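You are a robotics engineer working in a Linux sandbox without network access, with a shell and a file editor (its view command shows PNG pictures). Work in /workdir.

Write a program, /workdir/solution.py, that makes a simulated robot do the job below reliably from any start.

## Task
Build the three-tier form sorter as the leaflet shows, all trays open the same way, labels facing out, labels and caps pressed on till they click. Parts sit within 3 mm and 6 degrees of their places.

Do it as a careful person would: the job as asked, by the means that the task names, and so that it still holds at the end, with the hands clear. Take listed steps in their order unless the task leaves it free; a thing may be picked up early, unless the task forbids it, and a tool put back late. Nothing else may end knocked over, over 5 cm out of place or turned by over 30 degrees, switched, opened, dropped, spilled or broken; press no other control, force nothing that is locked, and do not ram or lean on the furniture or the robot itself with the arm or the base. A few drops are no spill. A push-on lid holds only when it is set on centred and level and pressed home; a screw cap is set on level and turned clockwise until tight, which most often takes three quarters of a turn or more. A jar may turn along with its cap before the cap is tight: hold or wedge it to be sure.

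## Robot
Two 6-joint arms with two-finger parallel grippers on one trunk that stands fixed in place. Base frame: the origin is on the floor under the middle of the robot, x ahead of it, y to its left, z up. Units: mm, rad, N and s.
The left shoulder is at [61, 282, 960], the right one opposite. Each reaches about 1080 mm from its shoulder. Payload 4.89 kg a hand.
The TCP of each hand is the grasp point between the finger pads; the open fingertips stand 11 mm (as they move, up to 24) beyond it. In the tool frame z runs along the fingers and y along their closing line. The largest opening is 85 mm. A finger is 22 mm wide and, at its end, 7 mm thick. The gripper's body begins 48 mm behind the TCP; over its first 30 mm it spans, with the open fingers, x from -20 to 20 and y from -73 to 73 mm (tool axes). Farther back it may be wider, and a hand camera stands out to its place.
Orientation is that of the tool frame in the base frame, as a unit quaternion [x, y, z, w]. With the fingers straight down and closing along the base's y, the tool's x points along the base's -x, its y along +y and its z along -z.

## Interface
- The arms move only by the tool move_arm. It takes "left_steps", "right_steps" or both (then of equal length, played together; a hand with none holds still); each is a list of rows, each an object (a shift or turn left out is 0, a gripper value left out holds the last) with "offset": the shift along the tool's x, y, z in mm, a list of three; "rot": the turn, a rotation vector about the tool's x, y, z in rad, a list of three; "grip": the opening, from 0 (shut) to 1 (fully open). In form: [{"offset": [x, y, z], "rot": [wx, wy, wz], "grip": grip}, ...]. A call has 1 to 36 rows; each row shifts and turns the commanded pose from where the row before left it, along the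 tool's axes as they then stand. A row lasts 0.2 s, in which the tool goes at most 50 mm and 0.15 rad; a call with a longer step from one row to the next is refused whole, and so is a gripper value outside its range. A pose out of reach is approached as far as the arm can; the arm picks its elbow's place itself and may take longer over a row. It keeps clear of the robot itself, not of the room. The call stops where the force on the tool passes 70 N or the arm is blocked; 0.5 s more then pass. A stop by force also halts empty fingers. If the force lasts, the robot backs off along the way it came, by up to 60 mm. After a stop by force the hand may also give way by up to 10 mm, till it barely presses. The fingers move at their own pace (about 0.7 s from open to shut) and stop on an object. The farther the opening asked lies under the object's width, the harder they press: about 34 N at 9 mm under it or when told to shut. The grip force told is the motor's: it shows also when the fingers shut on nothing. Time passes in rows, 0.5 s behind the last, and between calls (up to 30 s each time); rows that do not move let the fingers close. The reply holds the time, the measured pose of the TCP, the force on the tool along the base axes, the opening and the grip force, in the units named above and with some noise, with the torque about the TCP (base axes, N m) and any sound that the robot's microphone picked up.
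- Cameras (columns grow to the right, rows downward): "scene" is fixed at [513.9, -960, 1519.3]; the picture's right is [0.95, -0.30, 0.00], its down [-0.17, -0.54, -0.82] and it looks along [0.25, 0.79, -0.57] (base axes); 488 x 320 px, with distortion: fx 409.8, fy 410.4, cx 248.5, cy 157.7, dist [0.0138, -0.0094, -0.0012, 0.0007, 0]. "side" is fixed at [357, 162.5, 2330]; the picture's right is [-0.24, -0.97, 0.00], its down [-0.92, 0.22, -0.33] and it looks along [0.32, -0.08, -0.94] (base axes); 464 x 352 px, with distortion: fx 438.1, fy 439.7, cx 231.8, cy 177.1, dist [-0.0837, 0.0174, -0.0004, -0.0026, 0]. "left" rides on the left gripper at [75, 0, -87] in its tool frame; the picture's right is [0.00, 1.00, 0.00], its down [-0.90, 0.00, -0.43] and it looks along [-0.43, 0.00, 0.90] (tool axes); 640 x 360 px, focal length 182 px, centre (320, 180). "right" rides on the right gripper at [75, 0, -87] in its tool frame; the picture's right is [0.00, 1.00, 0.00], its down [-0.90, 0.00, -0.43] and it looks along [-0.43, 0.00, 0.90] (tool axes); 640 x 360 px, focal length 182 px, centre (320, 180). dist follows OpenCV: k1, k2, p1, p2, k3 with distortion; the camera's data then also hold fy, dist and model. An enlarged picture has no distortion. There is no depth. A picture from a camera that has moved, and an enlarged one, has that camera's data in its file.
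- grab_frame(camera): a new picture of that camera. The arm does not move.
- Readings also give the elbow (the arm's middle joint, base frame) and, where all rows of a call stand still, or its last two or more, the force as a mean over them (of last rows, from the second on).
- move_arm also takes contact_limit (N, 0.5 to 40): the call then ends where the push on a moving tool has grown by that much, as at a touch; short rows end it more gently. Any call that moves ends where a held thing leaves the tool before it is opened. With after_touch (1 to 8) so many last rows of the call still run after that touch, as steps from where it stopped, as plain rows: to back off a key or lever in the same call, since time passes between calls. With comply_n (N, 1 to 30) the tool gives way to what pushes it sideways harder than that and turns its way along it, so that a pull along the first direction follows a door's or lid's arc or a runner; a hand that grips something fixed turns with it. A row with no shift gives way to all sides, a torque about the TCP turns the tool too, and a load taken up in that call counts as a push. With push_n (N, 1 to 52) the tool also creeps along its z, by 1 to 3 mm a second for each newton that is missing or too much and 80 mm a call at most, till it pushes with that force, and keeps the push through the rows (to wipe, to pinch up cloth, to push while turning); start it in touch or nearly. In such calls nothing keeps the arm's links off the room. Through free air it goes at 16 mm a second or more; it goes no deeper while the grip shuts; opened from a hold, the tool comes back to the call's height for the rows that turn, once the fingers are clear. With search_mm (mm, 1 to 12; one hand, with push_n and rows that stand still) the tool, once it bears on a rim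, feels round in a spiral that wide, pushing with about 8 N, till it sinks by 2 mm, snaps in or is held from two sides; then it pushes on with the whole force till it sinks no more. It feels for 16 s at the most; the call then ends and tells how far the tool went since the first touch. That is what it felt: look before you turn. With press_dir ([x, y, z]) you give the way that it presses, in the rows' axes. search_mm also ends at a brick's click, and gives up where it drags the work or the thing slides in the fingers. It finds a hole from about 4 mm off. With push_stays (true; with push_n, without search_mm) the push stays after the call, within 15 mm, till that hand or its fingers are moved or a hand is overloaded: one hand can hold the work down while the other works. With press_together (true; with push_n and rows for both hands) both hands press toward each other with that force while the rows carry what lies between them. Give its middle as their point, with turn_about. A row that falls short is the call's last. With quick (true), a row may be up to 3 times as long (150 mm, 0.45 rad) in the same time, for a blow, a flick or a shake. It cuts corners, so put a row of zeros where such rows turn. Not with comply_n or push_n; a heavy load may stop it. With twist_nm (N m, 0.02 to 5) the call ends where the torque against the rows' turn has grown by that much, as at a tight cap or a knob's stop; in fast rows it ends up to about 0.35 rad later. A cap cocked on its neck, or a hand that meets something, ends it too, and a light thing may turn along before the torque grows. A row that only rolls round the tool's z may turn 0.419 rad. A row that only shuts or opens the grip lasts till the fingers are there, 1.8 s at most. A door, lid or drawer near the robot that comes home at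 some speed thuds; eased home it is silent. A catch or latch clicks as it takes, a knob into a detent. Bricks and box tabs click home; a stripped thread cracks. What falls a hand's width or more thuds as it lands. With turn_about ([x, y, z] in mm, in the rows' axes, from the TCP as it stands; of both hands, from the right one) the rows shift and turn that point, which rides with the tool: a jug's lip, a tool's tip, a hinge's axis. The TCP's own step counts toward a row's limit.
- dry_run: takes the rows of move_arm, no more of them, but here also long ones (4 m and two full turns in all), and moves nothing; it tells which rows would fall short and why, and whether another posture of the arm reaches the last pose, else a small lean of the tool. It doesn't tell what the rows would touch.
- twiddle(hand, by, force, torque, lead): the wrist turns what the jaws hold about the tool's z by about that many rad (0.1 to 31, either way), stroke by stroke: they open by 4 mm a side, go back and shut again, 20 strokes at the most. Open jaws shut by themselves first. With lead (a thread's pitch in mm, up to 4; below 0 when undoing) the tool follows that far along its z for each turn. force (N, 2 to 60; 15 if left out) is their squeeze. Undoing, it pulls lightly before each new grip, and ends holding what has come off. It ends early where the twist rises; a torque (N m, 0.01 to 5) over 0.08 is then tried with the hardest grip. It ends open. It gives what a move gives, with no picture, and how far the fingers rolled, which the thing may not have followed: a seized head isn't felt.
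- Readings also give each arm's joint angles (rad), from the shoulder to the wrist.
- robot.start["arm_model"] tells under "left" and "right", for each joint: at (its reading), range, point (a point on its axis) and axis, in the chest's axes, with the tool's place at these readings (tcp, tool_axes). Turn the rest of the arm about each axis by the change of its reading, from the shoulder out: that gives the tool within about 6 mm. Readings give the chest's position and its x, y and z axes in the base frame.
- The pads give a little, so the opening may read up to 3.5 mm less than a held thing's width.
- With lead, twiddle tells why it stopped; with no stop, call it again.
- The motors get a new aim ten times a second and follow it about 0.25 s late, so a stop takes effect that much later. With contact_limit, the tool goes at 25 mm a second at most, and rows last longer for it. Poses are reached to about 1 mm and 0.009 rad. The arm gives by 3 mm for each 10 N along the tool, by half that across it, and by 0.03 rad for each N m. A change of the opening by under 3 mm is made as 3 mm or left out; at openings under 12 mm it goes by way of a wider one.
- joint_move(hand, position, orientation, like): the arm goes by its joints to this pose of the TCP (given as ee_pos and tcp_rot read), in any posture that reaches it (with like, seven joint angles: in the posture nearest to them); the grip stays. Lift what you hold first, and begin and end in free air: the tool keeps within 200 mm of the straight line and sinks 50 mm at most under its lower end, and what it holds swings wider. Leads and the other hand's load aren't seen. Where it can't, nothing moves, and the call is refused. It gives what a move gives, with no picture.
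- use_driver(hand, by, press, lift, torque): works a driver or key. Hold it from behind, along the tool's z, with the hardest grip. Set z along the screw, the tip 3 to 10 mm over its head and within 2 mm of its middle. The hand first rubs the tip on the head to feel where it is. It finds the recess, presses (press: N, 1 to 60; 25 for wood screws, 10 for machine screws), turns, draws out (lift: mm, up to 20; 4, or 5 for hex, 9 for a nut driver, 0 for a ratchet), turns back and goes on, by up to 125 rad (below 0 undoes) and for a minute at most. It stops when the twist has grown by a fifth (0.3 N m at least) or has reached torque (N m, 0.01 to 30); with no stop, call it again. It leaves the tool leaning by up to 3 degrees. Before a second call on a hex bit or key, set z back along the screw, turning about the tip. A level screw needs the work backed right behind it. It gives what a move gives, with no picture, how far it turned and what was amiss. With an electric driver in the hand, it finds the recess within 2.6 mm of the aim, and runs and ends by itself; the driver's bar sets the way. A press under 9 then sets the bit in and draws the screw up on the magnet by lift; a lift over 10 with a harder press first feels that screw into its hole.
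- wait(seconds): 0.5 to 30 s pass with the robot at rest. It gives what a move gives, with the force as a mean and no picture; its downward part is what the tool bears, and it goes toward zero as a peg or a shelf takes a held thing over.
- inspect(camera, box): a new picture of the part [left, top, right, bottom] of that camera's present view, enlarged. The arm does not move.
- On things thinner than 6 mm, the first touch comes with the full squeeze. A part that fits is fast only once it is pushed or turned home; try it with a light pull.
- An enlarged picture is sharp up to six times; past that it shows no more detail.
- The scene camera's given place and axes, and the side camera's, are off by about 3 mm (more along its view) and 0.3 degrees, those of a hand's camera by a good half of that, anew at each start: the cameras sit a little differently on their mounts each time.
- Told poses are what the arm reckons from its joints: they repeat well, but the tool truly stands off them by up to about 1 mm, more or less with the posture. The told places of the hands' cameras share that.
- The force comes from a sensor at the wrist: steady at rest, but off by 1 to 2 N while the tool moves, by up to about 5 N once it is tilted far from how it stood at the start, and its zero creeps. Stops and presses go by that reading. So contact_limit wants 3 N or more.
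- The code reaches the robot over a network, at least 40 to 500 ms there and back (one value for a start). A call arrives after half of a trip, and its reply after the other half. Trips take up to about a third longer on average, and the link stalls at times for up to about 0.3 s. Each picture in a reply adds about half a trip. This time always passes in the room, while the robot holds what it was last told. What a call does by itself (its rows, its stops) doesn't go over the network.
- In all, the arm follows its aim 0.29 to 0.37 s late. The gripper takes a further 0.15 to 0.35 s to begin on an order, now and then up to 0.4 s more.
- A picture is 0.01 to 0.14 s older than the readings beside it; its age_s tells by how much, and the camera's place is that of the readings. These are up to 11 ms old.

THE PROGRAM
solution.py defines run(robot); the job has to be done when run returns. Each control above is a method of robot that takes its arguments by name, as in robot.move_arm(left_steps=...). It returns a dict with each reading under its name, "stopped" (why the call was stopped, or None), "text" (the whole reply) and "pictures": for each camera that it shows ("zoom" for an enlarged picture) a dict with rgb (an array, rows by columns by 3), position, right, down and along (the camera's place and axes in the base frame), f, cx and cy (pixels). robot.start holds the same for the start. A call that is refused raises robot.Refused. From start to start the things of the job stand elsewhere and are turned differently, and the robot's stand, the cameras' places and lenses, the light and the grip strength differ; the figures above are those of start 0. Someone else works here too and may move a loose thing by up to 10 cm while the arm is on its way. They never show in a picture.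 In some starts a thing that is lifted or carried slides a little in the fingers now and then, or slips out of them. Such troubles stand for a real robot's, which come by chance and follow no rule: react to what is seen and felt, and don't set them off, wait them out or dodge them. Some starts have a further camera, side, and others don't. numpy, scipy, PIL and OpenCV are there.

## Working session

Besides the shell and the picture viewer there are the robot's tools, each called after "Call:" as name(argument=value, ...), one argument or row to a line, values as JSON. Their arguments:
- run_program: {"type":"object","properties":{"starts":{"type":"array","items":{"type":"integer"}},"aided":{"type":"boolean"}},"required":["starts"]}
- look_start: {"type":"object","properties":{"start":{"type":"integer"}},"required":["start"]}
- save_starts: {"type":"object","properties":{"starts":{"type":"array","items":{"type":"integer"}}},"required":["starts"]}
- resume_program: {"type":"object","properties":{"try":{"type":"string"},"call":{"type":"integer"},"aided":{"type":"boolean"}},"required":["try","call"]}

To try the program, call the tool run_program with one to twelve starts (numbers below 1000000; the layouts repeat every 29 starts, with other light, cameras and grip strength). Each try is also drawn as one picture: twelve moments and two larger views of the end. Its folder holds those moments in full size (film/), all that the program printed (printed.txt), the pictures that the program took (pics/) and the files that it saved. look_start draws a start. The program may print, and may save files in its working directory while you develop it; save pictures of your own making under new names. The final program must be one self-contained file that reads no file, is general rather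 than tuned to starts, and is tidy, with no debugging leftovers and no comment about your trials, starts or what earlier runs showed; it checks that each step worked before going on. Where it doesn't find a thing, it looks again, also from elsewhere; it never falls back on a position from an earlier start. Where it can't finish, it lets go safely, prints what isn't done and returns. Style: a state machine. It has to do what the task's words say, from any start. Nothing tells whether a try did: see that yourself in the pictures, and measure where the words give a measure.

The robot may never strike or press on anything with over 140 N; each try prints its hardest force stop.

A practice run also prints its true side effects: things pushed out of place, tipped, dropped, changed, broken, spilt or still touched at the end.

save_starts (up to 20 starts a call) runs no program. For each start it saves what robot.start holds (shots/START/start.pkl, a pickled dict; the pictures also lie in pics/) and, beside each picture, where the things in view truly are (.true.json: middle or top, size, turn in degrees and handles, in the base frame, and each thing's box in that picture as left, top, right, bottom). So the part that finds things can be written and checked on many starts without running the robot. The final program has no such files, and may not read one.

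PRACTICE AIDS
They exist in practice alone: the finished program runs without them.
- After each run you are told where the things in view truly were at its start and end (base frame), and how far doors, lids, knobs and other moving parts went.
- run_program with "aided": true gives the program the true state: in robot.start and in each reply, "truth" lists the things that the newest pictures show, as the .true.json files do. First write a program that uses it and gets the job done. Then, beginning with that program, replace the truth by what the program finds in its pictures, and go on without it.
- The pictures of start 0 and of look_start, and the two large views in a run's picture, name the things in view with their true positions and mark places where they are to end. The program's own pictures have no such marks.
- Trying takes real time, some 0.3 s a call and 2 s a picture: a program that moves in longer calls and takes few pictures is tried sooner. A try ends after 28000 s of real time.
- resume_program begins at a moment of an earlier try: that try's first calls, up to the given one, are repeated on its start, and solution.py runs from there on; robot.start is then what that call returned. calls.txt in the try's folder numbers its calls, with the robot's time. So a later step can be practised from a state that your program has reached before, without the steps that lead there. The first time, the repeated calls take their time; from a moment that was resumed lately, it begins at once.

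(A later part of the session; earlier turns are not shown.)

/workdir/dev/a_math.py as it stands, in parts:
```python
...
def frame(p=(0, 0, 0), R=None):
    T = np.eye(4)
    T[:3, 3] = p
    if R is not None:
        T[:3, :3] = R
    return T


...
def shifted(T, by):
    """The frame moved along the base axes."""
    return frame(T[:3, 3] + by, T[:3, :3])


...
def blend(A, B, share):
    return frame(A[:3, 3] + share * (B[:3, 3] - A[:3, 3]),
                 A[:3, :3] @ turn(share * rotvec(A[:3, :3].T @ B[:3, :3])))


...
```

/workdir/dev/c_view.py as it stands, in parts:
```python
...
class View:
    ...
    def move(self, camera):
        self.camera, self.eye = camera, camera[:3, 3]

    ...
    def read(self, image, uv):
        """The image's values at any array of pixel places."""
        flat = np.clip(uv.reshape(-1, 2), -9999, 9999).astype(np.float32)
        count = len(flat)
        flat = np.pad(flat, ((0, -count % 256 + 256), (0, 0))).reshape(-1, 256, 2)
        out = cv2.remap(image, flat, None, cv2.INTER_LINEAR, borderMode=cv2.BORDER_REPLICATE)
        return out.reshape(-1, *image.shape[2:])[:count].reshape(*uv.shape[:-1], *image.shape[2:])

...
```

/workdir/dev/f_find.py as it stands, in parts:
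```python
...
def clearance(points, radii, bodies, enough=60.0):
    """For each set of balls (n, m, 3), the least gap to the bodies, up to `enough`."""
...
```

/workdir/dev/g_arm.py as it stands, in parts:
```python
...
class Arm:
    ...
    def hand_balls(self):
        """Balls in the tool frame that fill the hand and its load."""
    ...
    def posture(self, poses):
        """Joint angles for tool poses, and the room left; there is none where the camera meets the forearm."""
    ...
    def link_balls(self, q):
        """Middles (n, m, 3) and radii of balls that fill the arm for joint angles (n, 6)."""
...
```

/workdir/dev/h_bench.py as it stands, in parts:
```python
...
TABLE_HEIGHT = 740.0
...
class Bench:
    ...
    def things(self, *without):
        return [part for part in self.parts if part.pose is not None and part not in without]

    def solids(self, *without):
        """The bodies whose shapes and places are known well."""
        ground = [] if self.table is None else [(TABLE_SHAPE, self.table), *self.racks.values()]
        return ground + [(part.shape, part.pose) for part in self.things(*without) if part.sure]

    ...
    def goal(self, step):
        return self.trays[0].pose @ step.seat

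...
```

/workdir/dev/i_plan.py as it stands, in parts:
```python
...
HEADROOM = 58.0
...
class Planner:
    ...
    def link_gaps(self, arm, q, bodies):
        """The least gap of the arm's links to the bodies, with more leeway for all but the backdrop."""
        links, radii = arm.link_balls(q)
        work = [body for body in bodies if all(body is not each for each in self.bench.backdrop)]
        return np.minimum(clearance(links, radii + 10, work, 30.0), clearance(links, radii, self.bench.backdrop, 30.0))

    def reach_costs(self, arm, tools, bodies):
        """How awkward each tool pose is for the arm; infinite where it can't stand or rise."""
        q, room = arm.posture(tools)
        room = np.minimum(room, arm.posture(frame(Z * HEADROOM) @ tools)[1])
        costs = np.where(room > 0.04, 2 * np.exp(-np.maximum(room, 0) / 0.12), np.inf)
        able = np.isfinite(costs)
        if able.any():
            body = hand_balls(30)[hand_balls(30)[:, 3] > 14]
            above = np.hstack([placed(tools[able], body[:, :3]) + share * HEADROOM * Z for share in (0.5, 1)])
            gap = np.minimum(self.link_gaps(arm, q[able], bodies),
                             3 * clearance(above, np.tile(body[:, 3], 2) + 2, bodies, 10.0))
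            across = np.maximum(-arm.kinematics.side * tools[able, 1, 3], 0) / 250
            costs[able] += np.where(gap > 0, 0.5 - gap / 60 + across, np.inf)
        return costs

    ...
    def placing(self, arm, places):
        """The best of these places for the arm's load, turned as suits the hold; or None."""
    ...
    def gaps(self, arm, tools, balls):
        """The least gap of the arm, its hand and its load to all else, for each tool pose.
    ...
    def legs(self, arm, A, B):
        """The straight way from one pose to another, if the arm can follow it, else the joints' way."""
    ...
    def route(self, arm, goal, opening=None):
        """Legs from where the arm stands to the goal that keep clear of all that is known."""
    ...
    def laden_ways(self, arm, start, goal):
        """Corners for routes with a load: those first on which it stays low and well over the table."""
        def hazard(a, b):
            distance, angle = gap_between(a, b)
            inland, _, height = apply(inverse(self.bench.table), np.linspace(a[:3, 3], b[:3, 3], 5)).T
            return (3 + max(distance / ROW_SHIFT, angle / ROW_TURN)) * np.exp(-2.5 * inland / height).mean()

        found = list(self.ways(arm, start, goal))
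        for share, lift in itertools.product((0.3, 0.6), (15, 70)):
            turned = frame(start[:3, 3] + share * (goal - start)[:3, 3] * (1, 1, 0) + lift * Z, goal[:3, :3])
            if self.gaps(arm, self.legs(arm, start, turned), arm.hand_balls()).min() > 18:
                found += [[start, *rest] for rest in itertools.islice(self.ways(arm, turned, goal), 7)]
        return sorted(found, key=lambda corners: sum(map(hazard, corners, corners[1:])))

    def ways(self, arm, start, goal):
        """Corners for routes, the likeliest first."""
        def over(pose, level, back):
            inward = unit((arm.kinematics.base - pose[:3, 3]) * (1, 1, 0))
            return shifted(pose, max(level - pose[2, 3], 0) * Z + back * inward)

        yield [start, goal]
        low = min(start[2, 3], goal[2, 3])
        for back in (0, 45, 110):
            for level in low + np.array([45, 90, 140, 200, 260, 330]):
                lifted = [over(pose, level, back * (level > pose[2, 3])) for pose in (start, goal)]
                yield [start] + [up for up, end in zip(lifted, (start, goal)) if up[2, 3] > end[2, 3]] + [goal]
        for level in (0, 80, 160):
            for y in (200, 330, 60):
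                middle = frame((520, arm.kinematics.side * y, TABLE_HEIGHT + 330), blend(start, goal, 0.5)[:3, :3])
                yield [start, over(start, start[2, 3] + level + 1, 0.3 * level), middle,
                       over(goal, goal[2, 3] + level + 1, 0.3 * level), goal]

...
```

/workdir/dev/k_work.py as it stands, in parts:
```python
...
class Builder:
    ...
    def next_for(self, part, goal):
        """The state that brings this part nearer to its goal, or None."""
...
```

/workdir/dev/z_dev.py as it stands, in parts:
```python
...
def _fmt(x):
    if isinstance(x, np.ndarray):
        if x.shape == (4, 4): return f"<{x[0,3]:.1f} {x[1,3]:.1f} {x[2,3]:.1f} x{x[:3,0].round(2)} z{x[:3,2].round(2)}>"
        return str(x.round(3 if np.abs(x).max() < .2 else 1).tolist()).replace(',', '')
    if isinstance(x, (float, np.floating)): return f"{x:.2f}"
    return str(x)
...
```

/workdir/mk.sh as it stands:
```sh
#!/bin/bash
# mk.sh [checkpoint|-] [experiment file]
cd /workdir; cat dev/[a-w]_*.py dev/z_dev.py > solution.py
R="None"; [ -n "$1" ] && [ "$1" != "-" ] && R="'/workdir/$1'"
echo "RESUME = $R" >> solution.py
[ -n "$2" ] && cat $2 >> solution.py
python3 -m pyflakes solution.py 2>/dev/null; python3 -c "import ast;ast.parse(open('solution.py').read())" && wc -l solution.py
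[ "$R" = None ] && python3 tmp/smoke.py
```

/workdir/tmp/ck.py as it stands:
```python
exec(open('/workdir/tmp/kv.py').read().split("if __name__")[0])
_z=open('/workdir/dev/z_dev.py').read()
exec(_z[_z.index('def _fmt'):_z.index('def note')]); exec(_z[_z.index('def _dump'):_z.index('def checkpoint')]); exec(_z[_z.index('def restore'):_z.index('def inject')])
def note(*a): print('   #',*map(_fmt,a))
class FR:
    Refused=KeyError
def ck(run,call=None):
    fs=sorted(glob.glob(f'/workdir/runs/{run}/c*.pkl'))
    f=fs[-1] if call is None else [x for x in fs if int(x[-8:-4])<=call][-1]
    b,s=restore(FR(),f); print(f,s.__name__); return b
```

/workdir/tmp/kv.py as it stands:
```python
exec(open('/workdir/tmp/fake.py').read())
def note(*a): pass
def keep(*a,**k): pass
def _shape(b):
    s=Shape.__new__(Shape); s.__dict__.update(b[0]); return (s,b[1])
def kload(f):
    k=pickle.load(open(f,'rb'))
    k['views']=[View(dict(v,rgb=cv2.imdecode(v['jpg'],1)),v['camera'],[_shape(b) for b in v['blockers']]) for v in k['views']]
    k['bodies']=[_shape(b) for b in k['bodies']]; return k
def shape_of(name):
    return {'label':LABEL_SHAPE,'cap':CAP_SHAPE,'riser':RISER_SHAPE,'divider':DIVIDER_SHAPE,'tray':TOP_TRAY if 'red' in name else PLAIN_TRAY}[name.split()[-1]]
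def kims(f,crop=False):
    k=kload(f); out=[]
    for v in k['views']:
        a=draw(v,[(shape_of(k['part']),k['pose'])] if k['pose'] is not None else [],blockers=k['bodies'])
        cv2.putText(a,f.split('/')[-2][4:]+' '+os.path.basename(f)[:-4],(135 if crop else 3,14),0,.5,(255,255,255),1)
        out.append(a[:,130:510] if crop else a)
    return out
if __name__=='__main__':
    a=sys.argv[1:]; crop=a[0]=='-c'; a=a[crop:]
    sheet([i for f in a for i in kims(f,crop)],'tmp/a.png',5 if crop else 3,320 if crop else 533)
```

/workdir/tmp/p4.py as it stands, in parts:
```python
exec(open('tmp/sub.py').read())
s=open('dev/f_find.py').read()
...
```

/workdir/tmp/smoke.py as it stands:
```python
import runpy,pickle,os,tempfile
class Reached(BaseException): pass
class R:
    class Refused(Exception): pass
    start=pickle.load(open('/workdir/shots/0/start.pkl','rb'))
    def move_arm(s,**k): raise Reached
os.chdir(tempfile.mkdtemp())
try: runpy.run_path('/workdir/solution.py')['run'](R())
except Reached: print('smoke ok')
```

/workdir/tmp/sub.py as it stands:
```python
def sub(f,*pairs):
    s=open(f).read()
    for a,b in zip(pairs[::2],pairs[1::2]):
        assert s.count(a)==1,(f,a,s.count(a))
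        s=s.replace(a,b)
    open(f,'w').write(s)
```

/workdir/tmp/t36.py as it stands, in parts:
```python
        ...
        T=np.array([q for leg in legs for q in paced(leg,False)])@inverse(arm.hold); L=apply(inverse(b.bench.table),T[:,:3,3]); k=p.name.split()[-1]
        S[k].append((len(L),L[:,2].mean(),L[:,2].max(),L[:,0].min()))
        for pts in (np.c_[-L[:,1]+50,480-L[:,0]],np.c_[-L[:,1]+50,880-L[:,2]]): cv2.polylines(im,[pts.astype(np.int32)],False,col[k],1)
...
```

View /workdir/tmp/a.png

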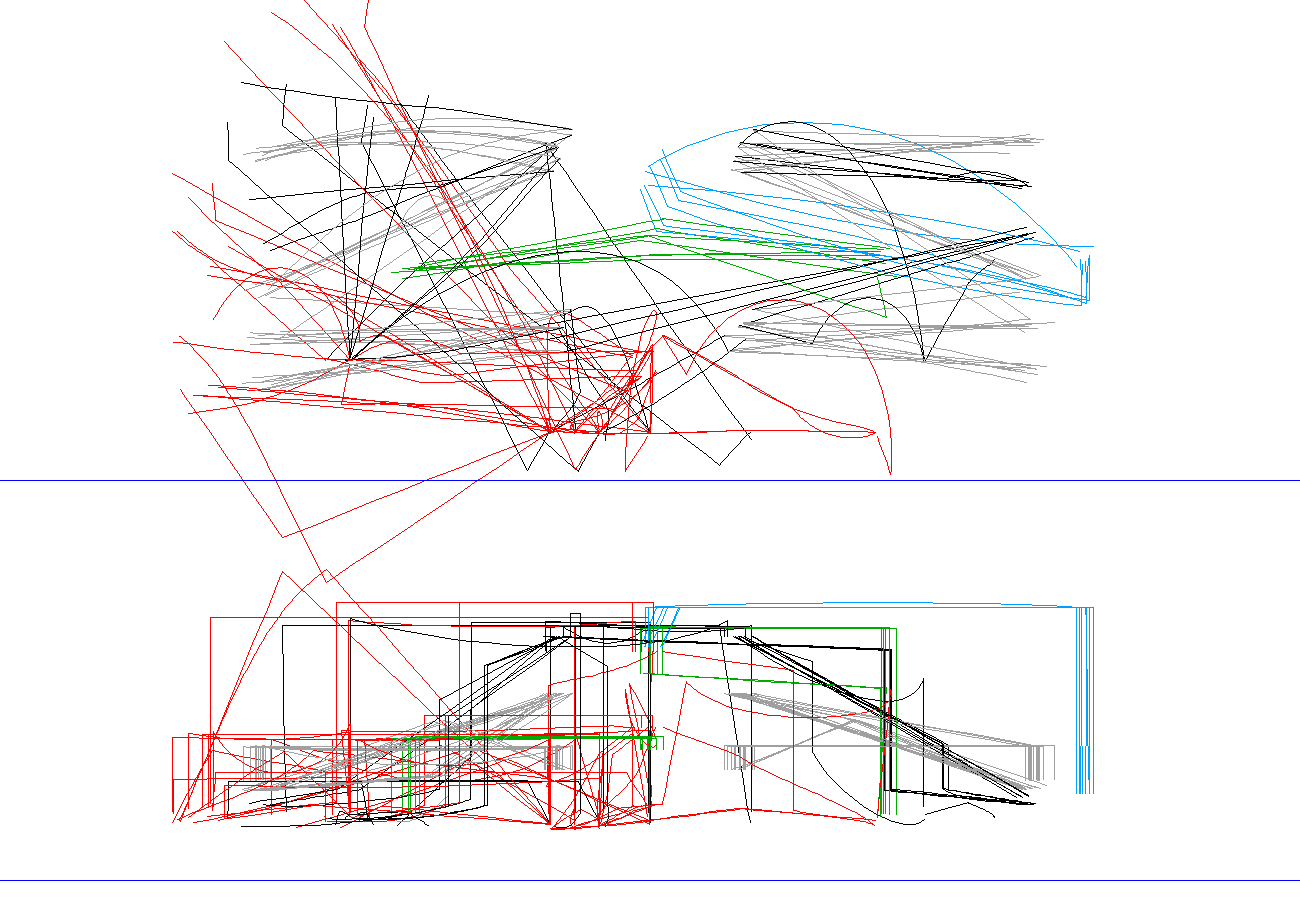

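```bash
cd /workdir && cat tmp/o0.txt tmp/o1.txt; python3 - <<'E'
exec(open('tmp/sub.py').read())
sub('dev/i_plan.py','''        for share, lift in itertools.product((0.3, 0.6), (15, 70)):
            turned = frame(start[:3, 3] + share * (goal - start)[:3, 3] * (1, 1, 0) + lift * Z, goal[:3, :3])
            if self.gaps(arm, self.legs(arm, start, turned), arm.hand_balls()).min() > 18:
                found += [[start, *rest] for rest in itertools.islice(self.ways(arm, turned, goal), 7)]
''','''        for share, lift in itertools.product((0.3, 0.55), (15, 65, 140)):
            up = shifted(start, lift * Z)
            turned = frame(up[:3, 3] + share * (goal - start)[:3, 3] * (1, 1, 0), goal[:3, :3])
            if self.gaps(arm, self.legs(arm, up, turned), arm.hand_balls()).min() > 18:
                found += [[start, up, *rest] for rest in itertools.islice(self.ways(arm, turned, goal), 7)]
''')
E
time python3 tmp/t36.py
```

```text
027_start33 39l:@647,68 174l:@731,297 319l:@731,297 410c:@729,322
027_start37 36l:@620,63 174l:@620,63 457c:@723,285
027_start41 157l:@755,304 169l:@755,304 525c:@741,-271
027_start43 39l:@620,50 172l:@691,301 328l:3.4>4.2@739,301 377c:@716,176 451c:@715,301
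027_start46 267d:@744,-261 352c:@692,337 426c:@692,337 490c:@740,-211 504c:@740,-211
027_start52 39l:@734,314 176l:@735,289 334l:@735,289 347l:@735,289 549c:@710,313
027_start36 38l:@671,53 51l:@763,256 185l:@738,305 197l:@738,305 347l:@738,305 374l:@738,305 415c:@762,306 434c:5.5>2.9@762,306! 457c:4.8>2.8@762,306!
027_start39 57l:@659,50 190l:NONE 203l:@741,271 352l:@741,271 376l:@741,271 389l:@741,-279 538c:@762,196
027_start42 36l:@626,66 170l:@741,294 340l:@692,318 403c:@741,294 508c:@741,294
027_start45 37l:@650,61 208l:@650,61 220l:@745,-272 372l:@650,61 384l:@745,-272 436c:4.9>3.5@752,128!
027_start47 37l:@638,60 49l:@759,260
027_start67 50l:@632,39 183l:@632,39 334l:@743,231 378c:@743,231 456c:@743,231
label 55 [ 30. 118. 148.  60.] [   1.   61.   64. -103.]
riser 65 [ 20. 134. 160. 190.] [ 10.  89. 133.  90.]
tray 16 [ 15. 167. 191. 212.] [ 13. 130. 141. 162.]
divider 8 [ 31. 222. 269. 203.] [ 23. 190. 257. 174.]
cap 47 [ 22. 159. 221. 180.] [ 2. 64. 65.  9.]
real	2m11.869s
user	2m10.265s
sys	0m0.379s
```

```bash
cd /workdir && cat > tmp/t38.py <<'E'
exec(open('/workdir/tmp/ck.py').read())
b=ck('027_start39',190); m=b.move; arm=m.arm; print(_fmt(b.part.pose),_fmt(m.pick),m.risk,arm.hand)
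L,r=arm.link_balls(arm.posture(m.pick[None])[0])
for p in b.bench.things(): 
    g=clearance(L,r,[(p.shape,p.pose)],60.)[0]
    if g<40: print(p.name,g)
print([clearance(L,r,[x],60.)[0].round() for x in b.bench.solids()[:3]+b.bench.backdrop])
print(b.next_for(b.part,b.bench.goal(b.todo[0])))
b=ck('022_start22',406); print(b.next_for(b.part,b.bench.goal(b.todo[0])))
E
python3 tmp/t38.py; sed -i 's/^        S\[k\].append/        if L[:,0].min()<15: print(d,c,p.name,L[:,0].min().round(),len(legs))\n        S[k].append/' tmp/t36.py; python3 tmp/t36.py
```

```text
/workdir/runs/027_start39/c0190.pkl fetch
<773.2 465.5 753.8 x[0. 0. 1.] z[-0.56 -0.83  0.  ]> <772.8 464.8 773.1 x[0.55 0.81 0.2 ] z[ 0.11  0.16 -0.98]> 3.258650877464769 left
riser 8.193267595040751
riser 27.942794000868247
[np.float64(60.0), np.float64(60.0), np.float64(52.0), np.float64(2.0), np.float64(60.0), np.float64(60.0)]
   # plan green label inf 0.09 inf 2.00
   # plan green label inf 0.09 inf 2.00
   # fishing green label 4.89 4.46 5.72 6.58
   # move green label left 4.46 57.60 False <774.6 469.4 774.1 x[0.33 0.92 0.2 ] z[ 0.07  0.18 -0.98]> None
<bound method Builder.fetch of <__main__.Builder object at 0x7ffa8b5ed400>>
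/workdir/runs/022_start22/c0406.pkl fetch
   # plan red tray 1.60 0.15 1.75 0.85
   # move red tray left 1.60 3.00 True <866.0 -21.3 785.6 x[-0.98 -0.11 -0.17] z[ 0.17  0.02 -0.98]> <885.1 128.5 892.0 x[1.   0.08 0.  ] z[0. 0. 1.]>
<bound method Builder.fetch of <__main__.Builder object at 0x7ffa8b619f90>>
runs/027_start33 416 cap 11.0 3
runs/027_start36 421 cap 15.0 3
runs/027_start37 180 green label -58.0 4
runs/027_start37 463 cap 9.0 3
runs/027_start39 196 green label -103.0 4
runs/027_start39 544 cap 9.0 3
runs/027_start43 45 blue label 10.0 3
label 55 [ 30. 118. 148.  60.] [   1.   61.   64. -103.]
riser 65 [ 20. 134. 160. 190.] [ 10.  89. 133.  90.]
tray 16 [ 15. 167. 191. 212.] [ 13. 130. 141. 162.]
divider 8 [ 31. 222. 269. 203.] [ 23. 190. 257. 174.]
cap 47 [ 22. 159. 221. 180.] [ 2. 64. 65.  9.]
```

```bash
cd /workdir && python3 - <<'E'
exec(open('tmp/sub.py').read())
sub('dev/i_plan.py','''clearance(links, radii + 10, work, 30.0)''','''clearance(links, radii + 7, work, 30.0)''',
'''np.where(gap > 0, 0.5 - gap / 60 + across, np.inf)''','''np.where(gap > 0, 0.5 - gap / 60 + 1.5 * np.exp(-np.abs(gap) / 3) + across, np.inf)''',
'''        for level in (0, 80, 160):
            for y in (200, 330, 60):
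                middle = frame((520, arm.kinematics.side * y, TABLE_HEIGHT + 330), blend(start, goal, 0.5)[:3, :3])
''','''        for level in (0, 80, 160):
            for (x, z), y in itertools.product(((520, 330), (690, 220)), (200, 330, 60)):
                middle = frame((x, arm.kinematics.side * y, TABLE_HEIGHT + z), blend(start, goal, 0.5)[:3, :3])
''')
E
cat > tmp/t38.py <<'E'
exec(open('/workdir/tmp/ck.py').read())
import time
for r,c in (('027_start39',196),('027_start37',180),('027_start43',45)):
    b=ck(r,c); arm=b.move.arm; p=b.part
    place=b.planner.placing(arm,[b.bench.goal(b.todo[0]) if b.move.final else b.move.place]); G=shifted(place,Z*min(p.kind.entry+40,HEADROOM))@arm.hold
    t=time.time(); legs=b.planner.route(arm,G); print(time.time()-t,arm.posture(np.array([arm.pose,G])))
    for l in legs: print(len(l),_fmt(l[0]),_fmt(l[-1]))
E
python3 tmp/t38.py
```

```text
/workdir/runs/027_start39/c0196.pkl carry
1.1133339405059814 (array([[-0.21,  0.69,  1.57,  2.4 ,  1.7 , -2.38],
       [ 0.24,  0.61,  1.72,  2.46,  1.42,  2.3 ]]), array([0.68, 0.69]))
2 <772.5 465.0 817.8 x[0.54 0.82 0.2 ] z[ 0.11  0.16 -0.98]> <772.5 465.0 818.8 x[0.54 0.82 0.2 ] z[ 0.11  0.16 -0.98]>
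148 <772.5 465.0 818.8 x[0.54 0.82 0.2 ] z[ 0.11  0.16 -0.98]> <520.0 330.0 1070.0 x[ 0.98 -0.05  0.2 ] z[ 0.2  -0.01 -0.98]>
26 <520.0 330.0 1070.0 x[ 0.98 -0.05  0.2 ] z[ 0.2  -0.01 -0.98]> <661.1 100.4 815.8 x[ 0.45 -0.87  0.2 ] z[ 0.09 -0.18 -0.98]>
2 <661.1 100.4 815.8 x[ 0.45 -0.87  0.2 ] z[ 0.09 -0.18 -0.98]> <661.1 100.4 814.8 x[ 0.45 -0.87  0.2 ] z[ 0.09 -0.18 -0.98]>
/workdir/runs/027_start37/c0180.pkl carry
0.13420677185058594 (array([[-0.15,  0.54,  1.79,  2.36,  1.77,  1.43],
       [ 0.39,  0.58,  1.79,  2.55,  1.64,  0.35]]), array([0.68, 0.7 ]))
2 <674.4 426.1 819.3 x[ 0.01 -0.98 -0.2 ] z[-0.    0.2  -0.98]> <674.4 426.1 820.3 x[ 0.01 -0.98 -0.2 ] z[-0.    0.2  -0.98]>
15 <674.4 426.1 820.3 x[ 0.01 -0.98 -0.2 ] z[-0.    0.2  -0.98]> <690.0 330.0 960.0 x[-0.7  -0.69 -0.2 ] z[ 0.14  0.14 -0.98]>
22 <690.0 330.0 960.0 x[-0.7  -0.69 -0.2 ] z[ 0.14  0.14 -0.98]> <615.9 62.9 818.1 x[-0.98  0.03 -0.2 ] z[ 0.2  -0.01 -0.98]>
2 <615.9 62.9 818.1 x[-0.98  0.03 -0.2 ] z[ 0.2  -0.01 -0.98]> <615.9 62.9 817.1 x[-0.98  0.03 -0.2 ] z[ 0.2  -0.01 -0.98]>
/workdir/runs/027_start43/c0045.pkl carry
0.20991897583007812 (array([[-0.12,  1.44,  0.22,  2.01,  1.09, -0.9 ],
       [ 0.1 ,  0.78,  2.13,  3.63,  0.83,  2.49]]), array([0.1 , 0.44]))
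2 <1061.4 291.4 809.4 x[-0.54  0.64 -0.55] z[ 0.35 -0.42 -0.84]> <1061.4 291.4 810.4 x[-0.54  0.64 -0.55] z[ 0.35 -0.42 -0.84]>
29 <1061.4 291.4 810.4 x[-0.54  0.64 -0.55] z[ 0.35 -0.42 -0.84]> <690.0 200.0 960.0 x[-0.88 -0.46  0.15] z[ 0.21 -0.64 -0.74]>
27 <690.0 200.0 960.0 x[-0.88 -0.46  0.15] z[ 0.21 -0.64 -0.74]> <610.7 66.9 813.3 x[ 0.28 -0.48  0.83] z[ 0.42 -0.72 -0.56]>
2 <610.7 66.9 813.3 x[ 0.28 -0.48  0.83] z[ 0.42 -0.72 -0.56]> <610.7 66.9 812.3 x[ 0.28 -0.48  0.83] z[ 0.42 -0.72 -0.56]>
```

```bash
cd /workdir && ./mk.sh -
```

```text
2667 solution.py
smoke ok
```

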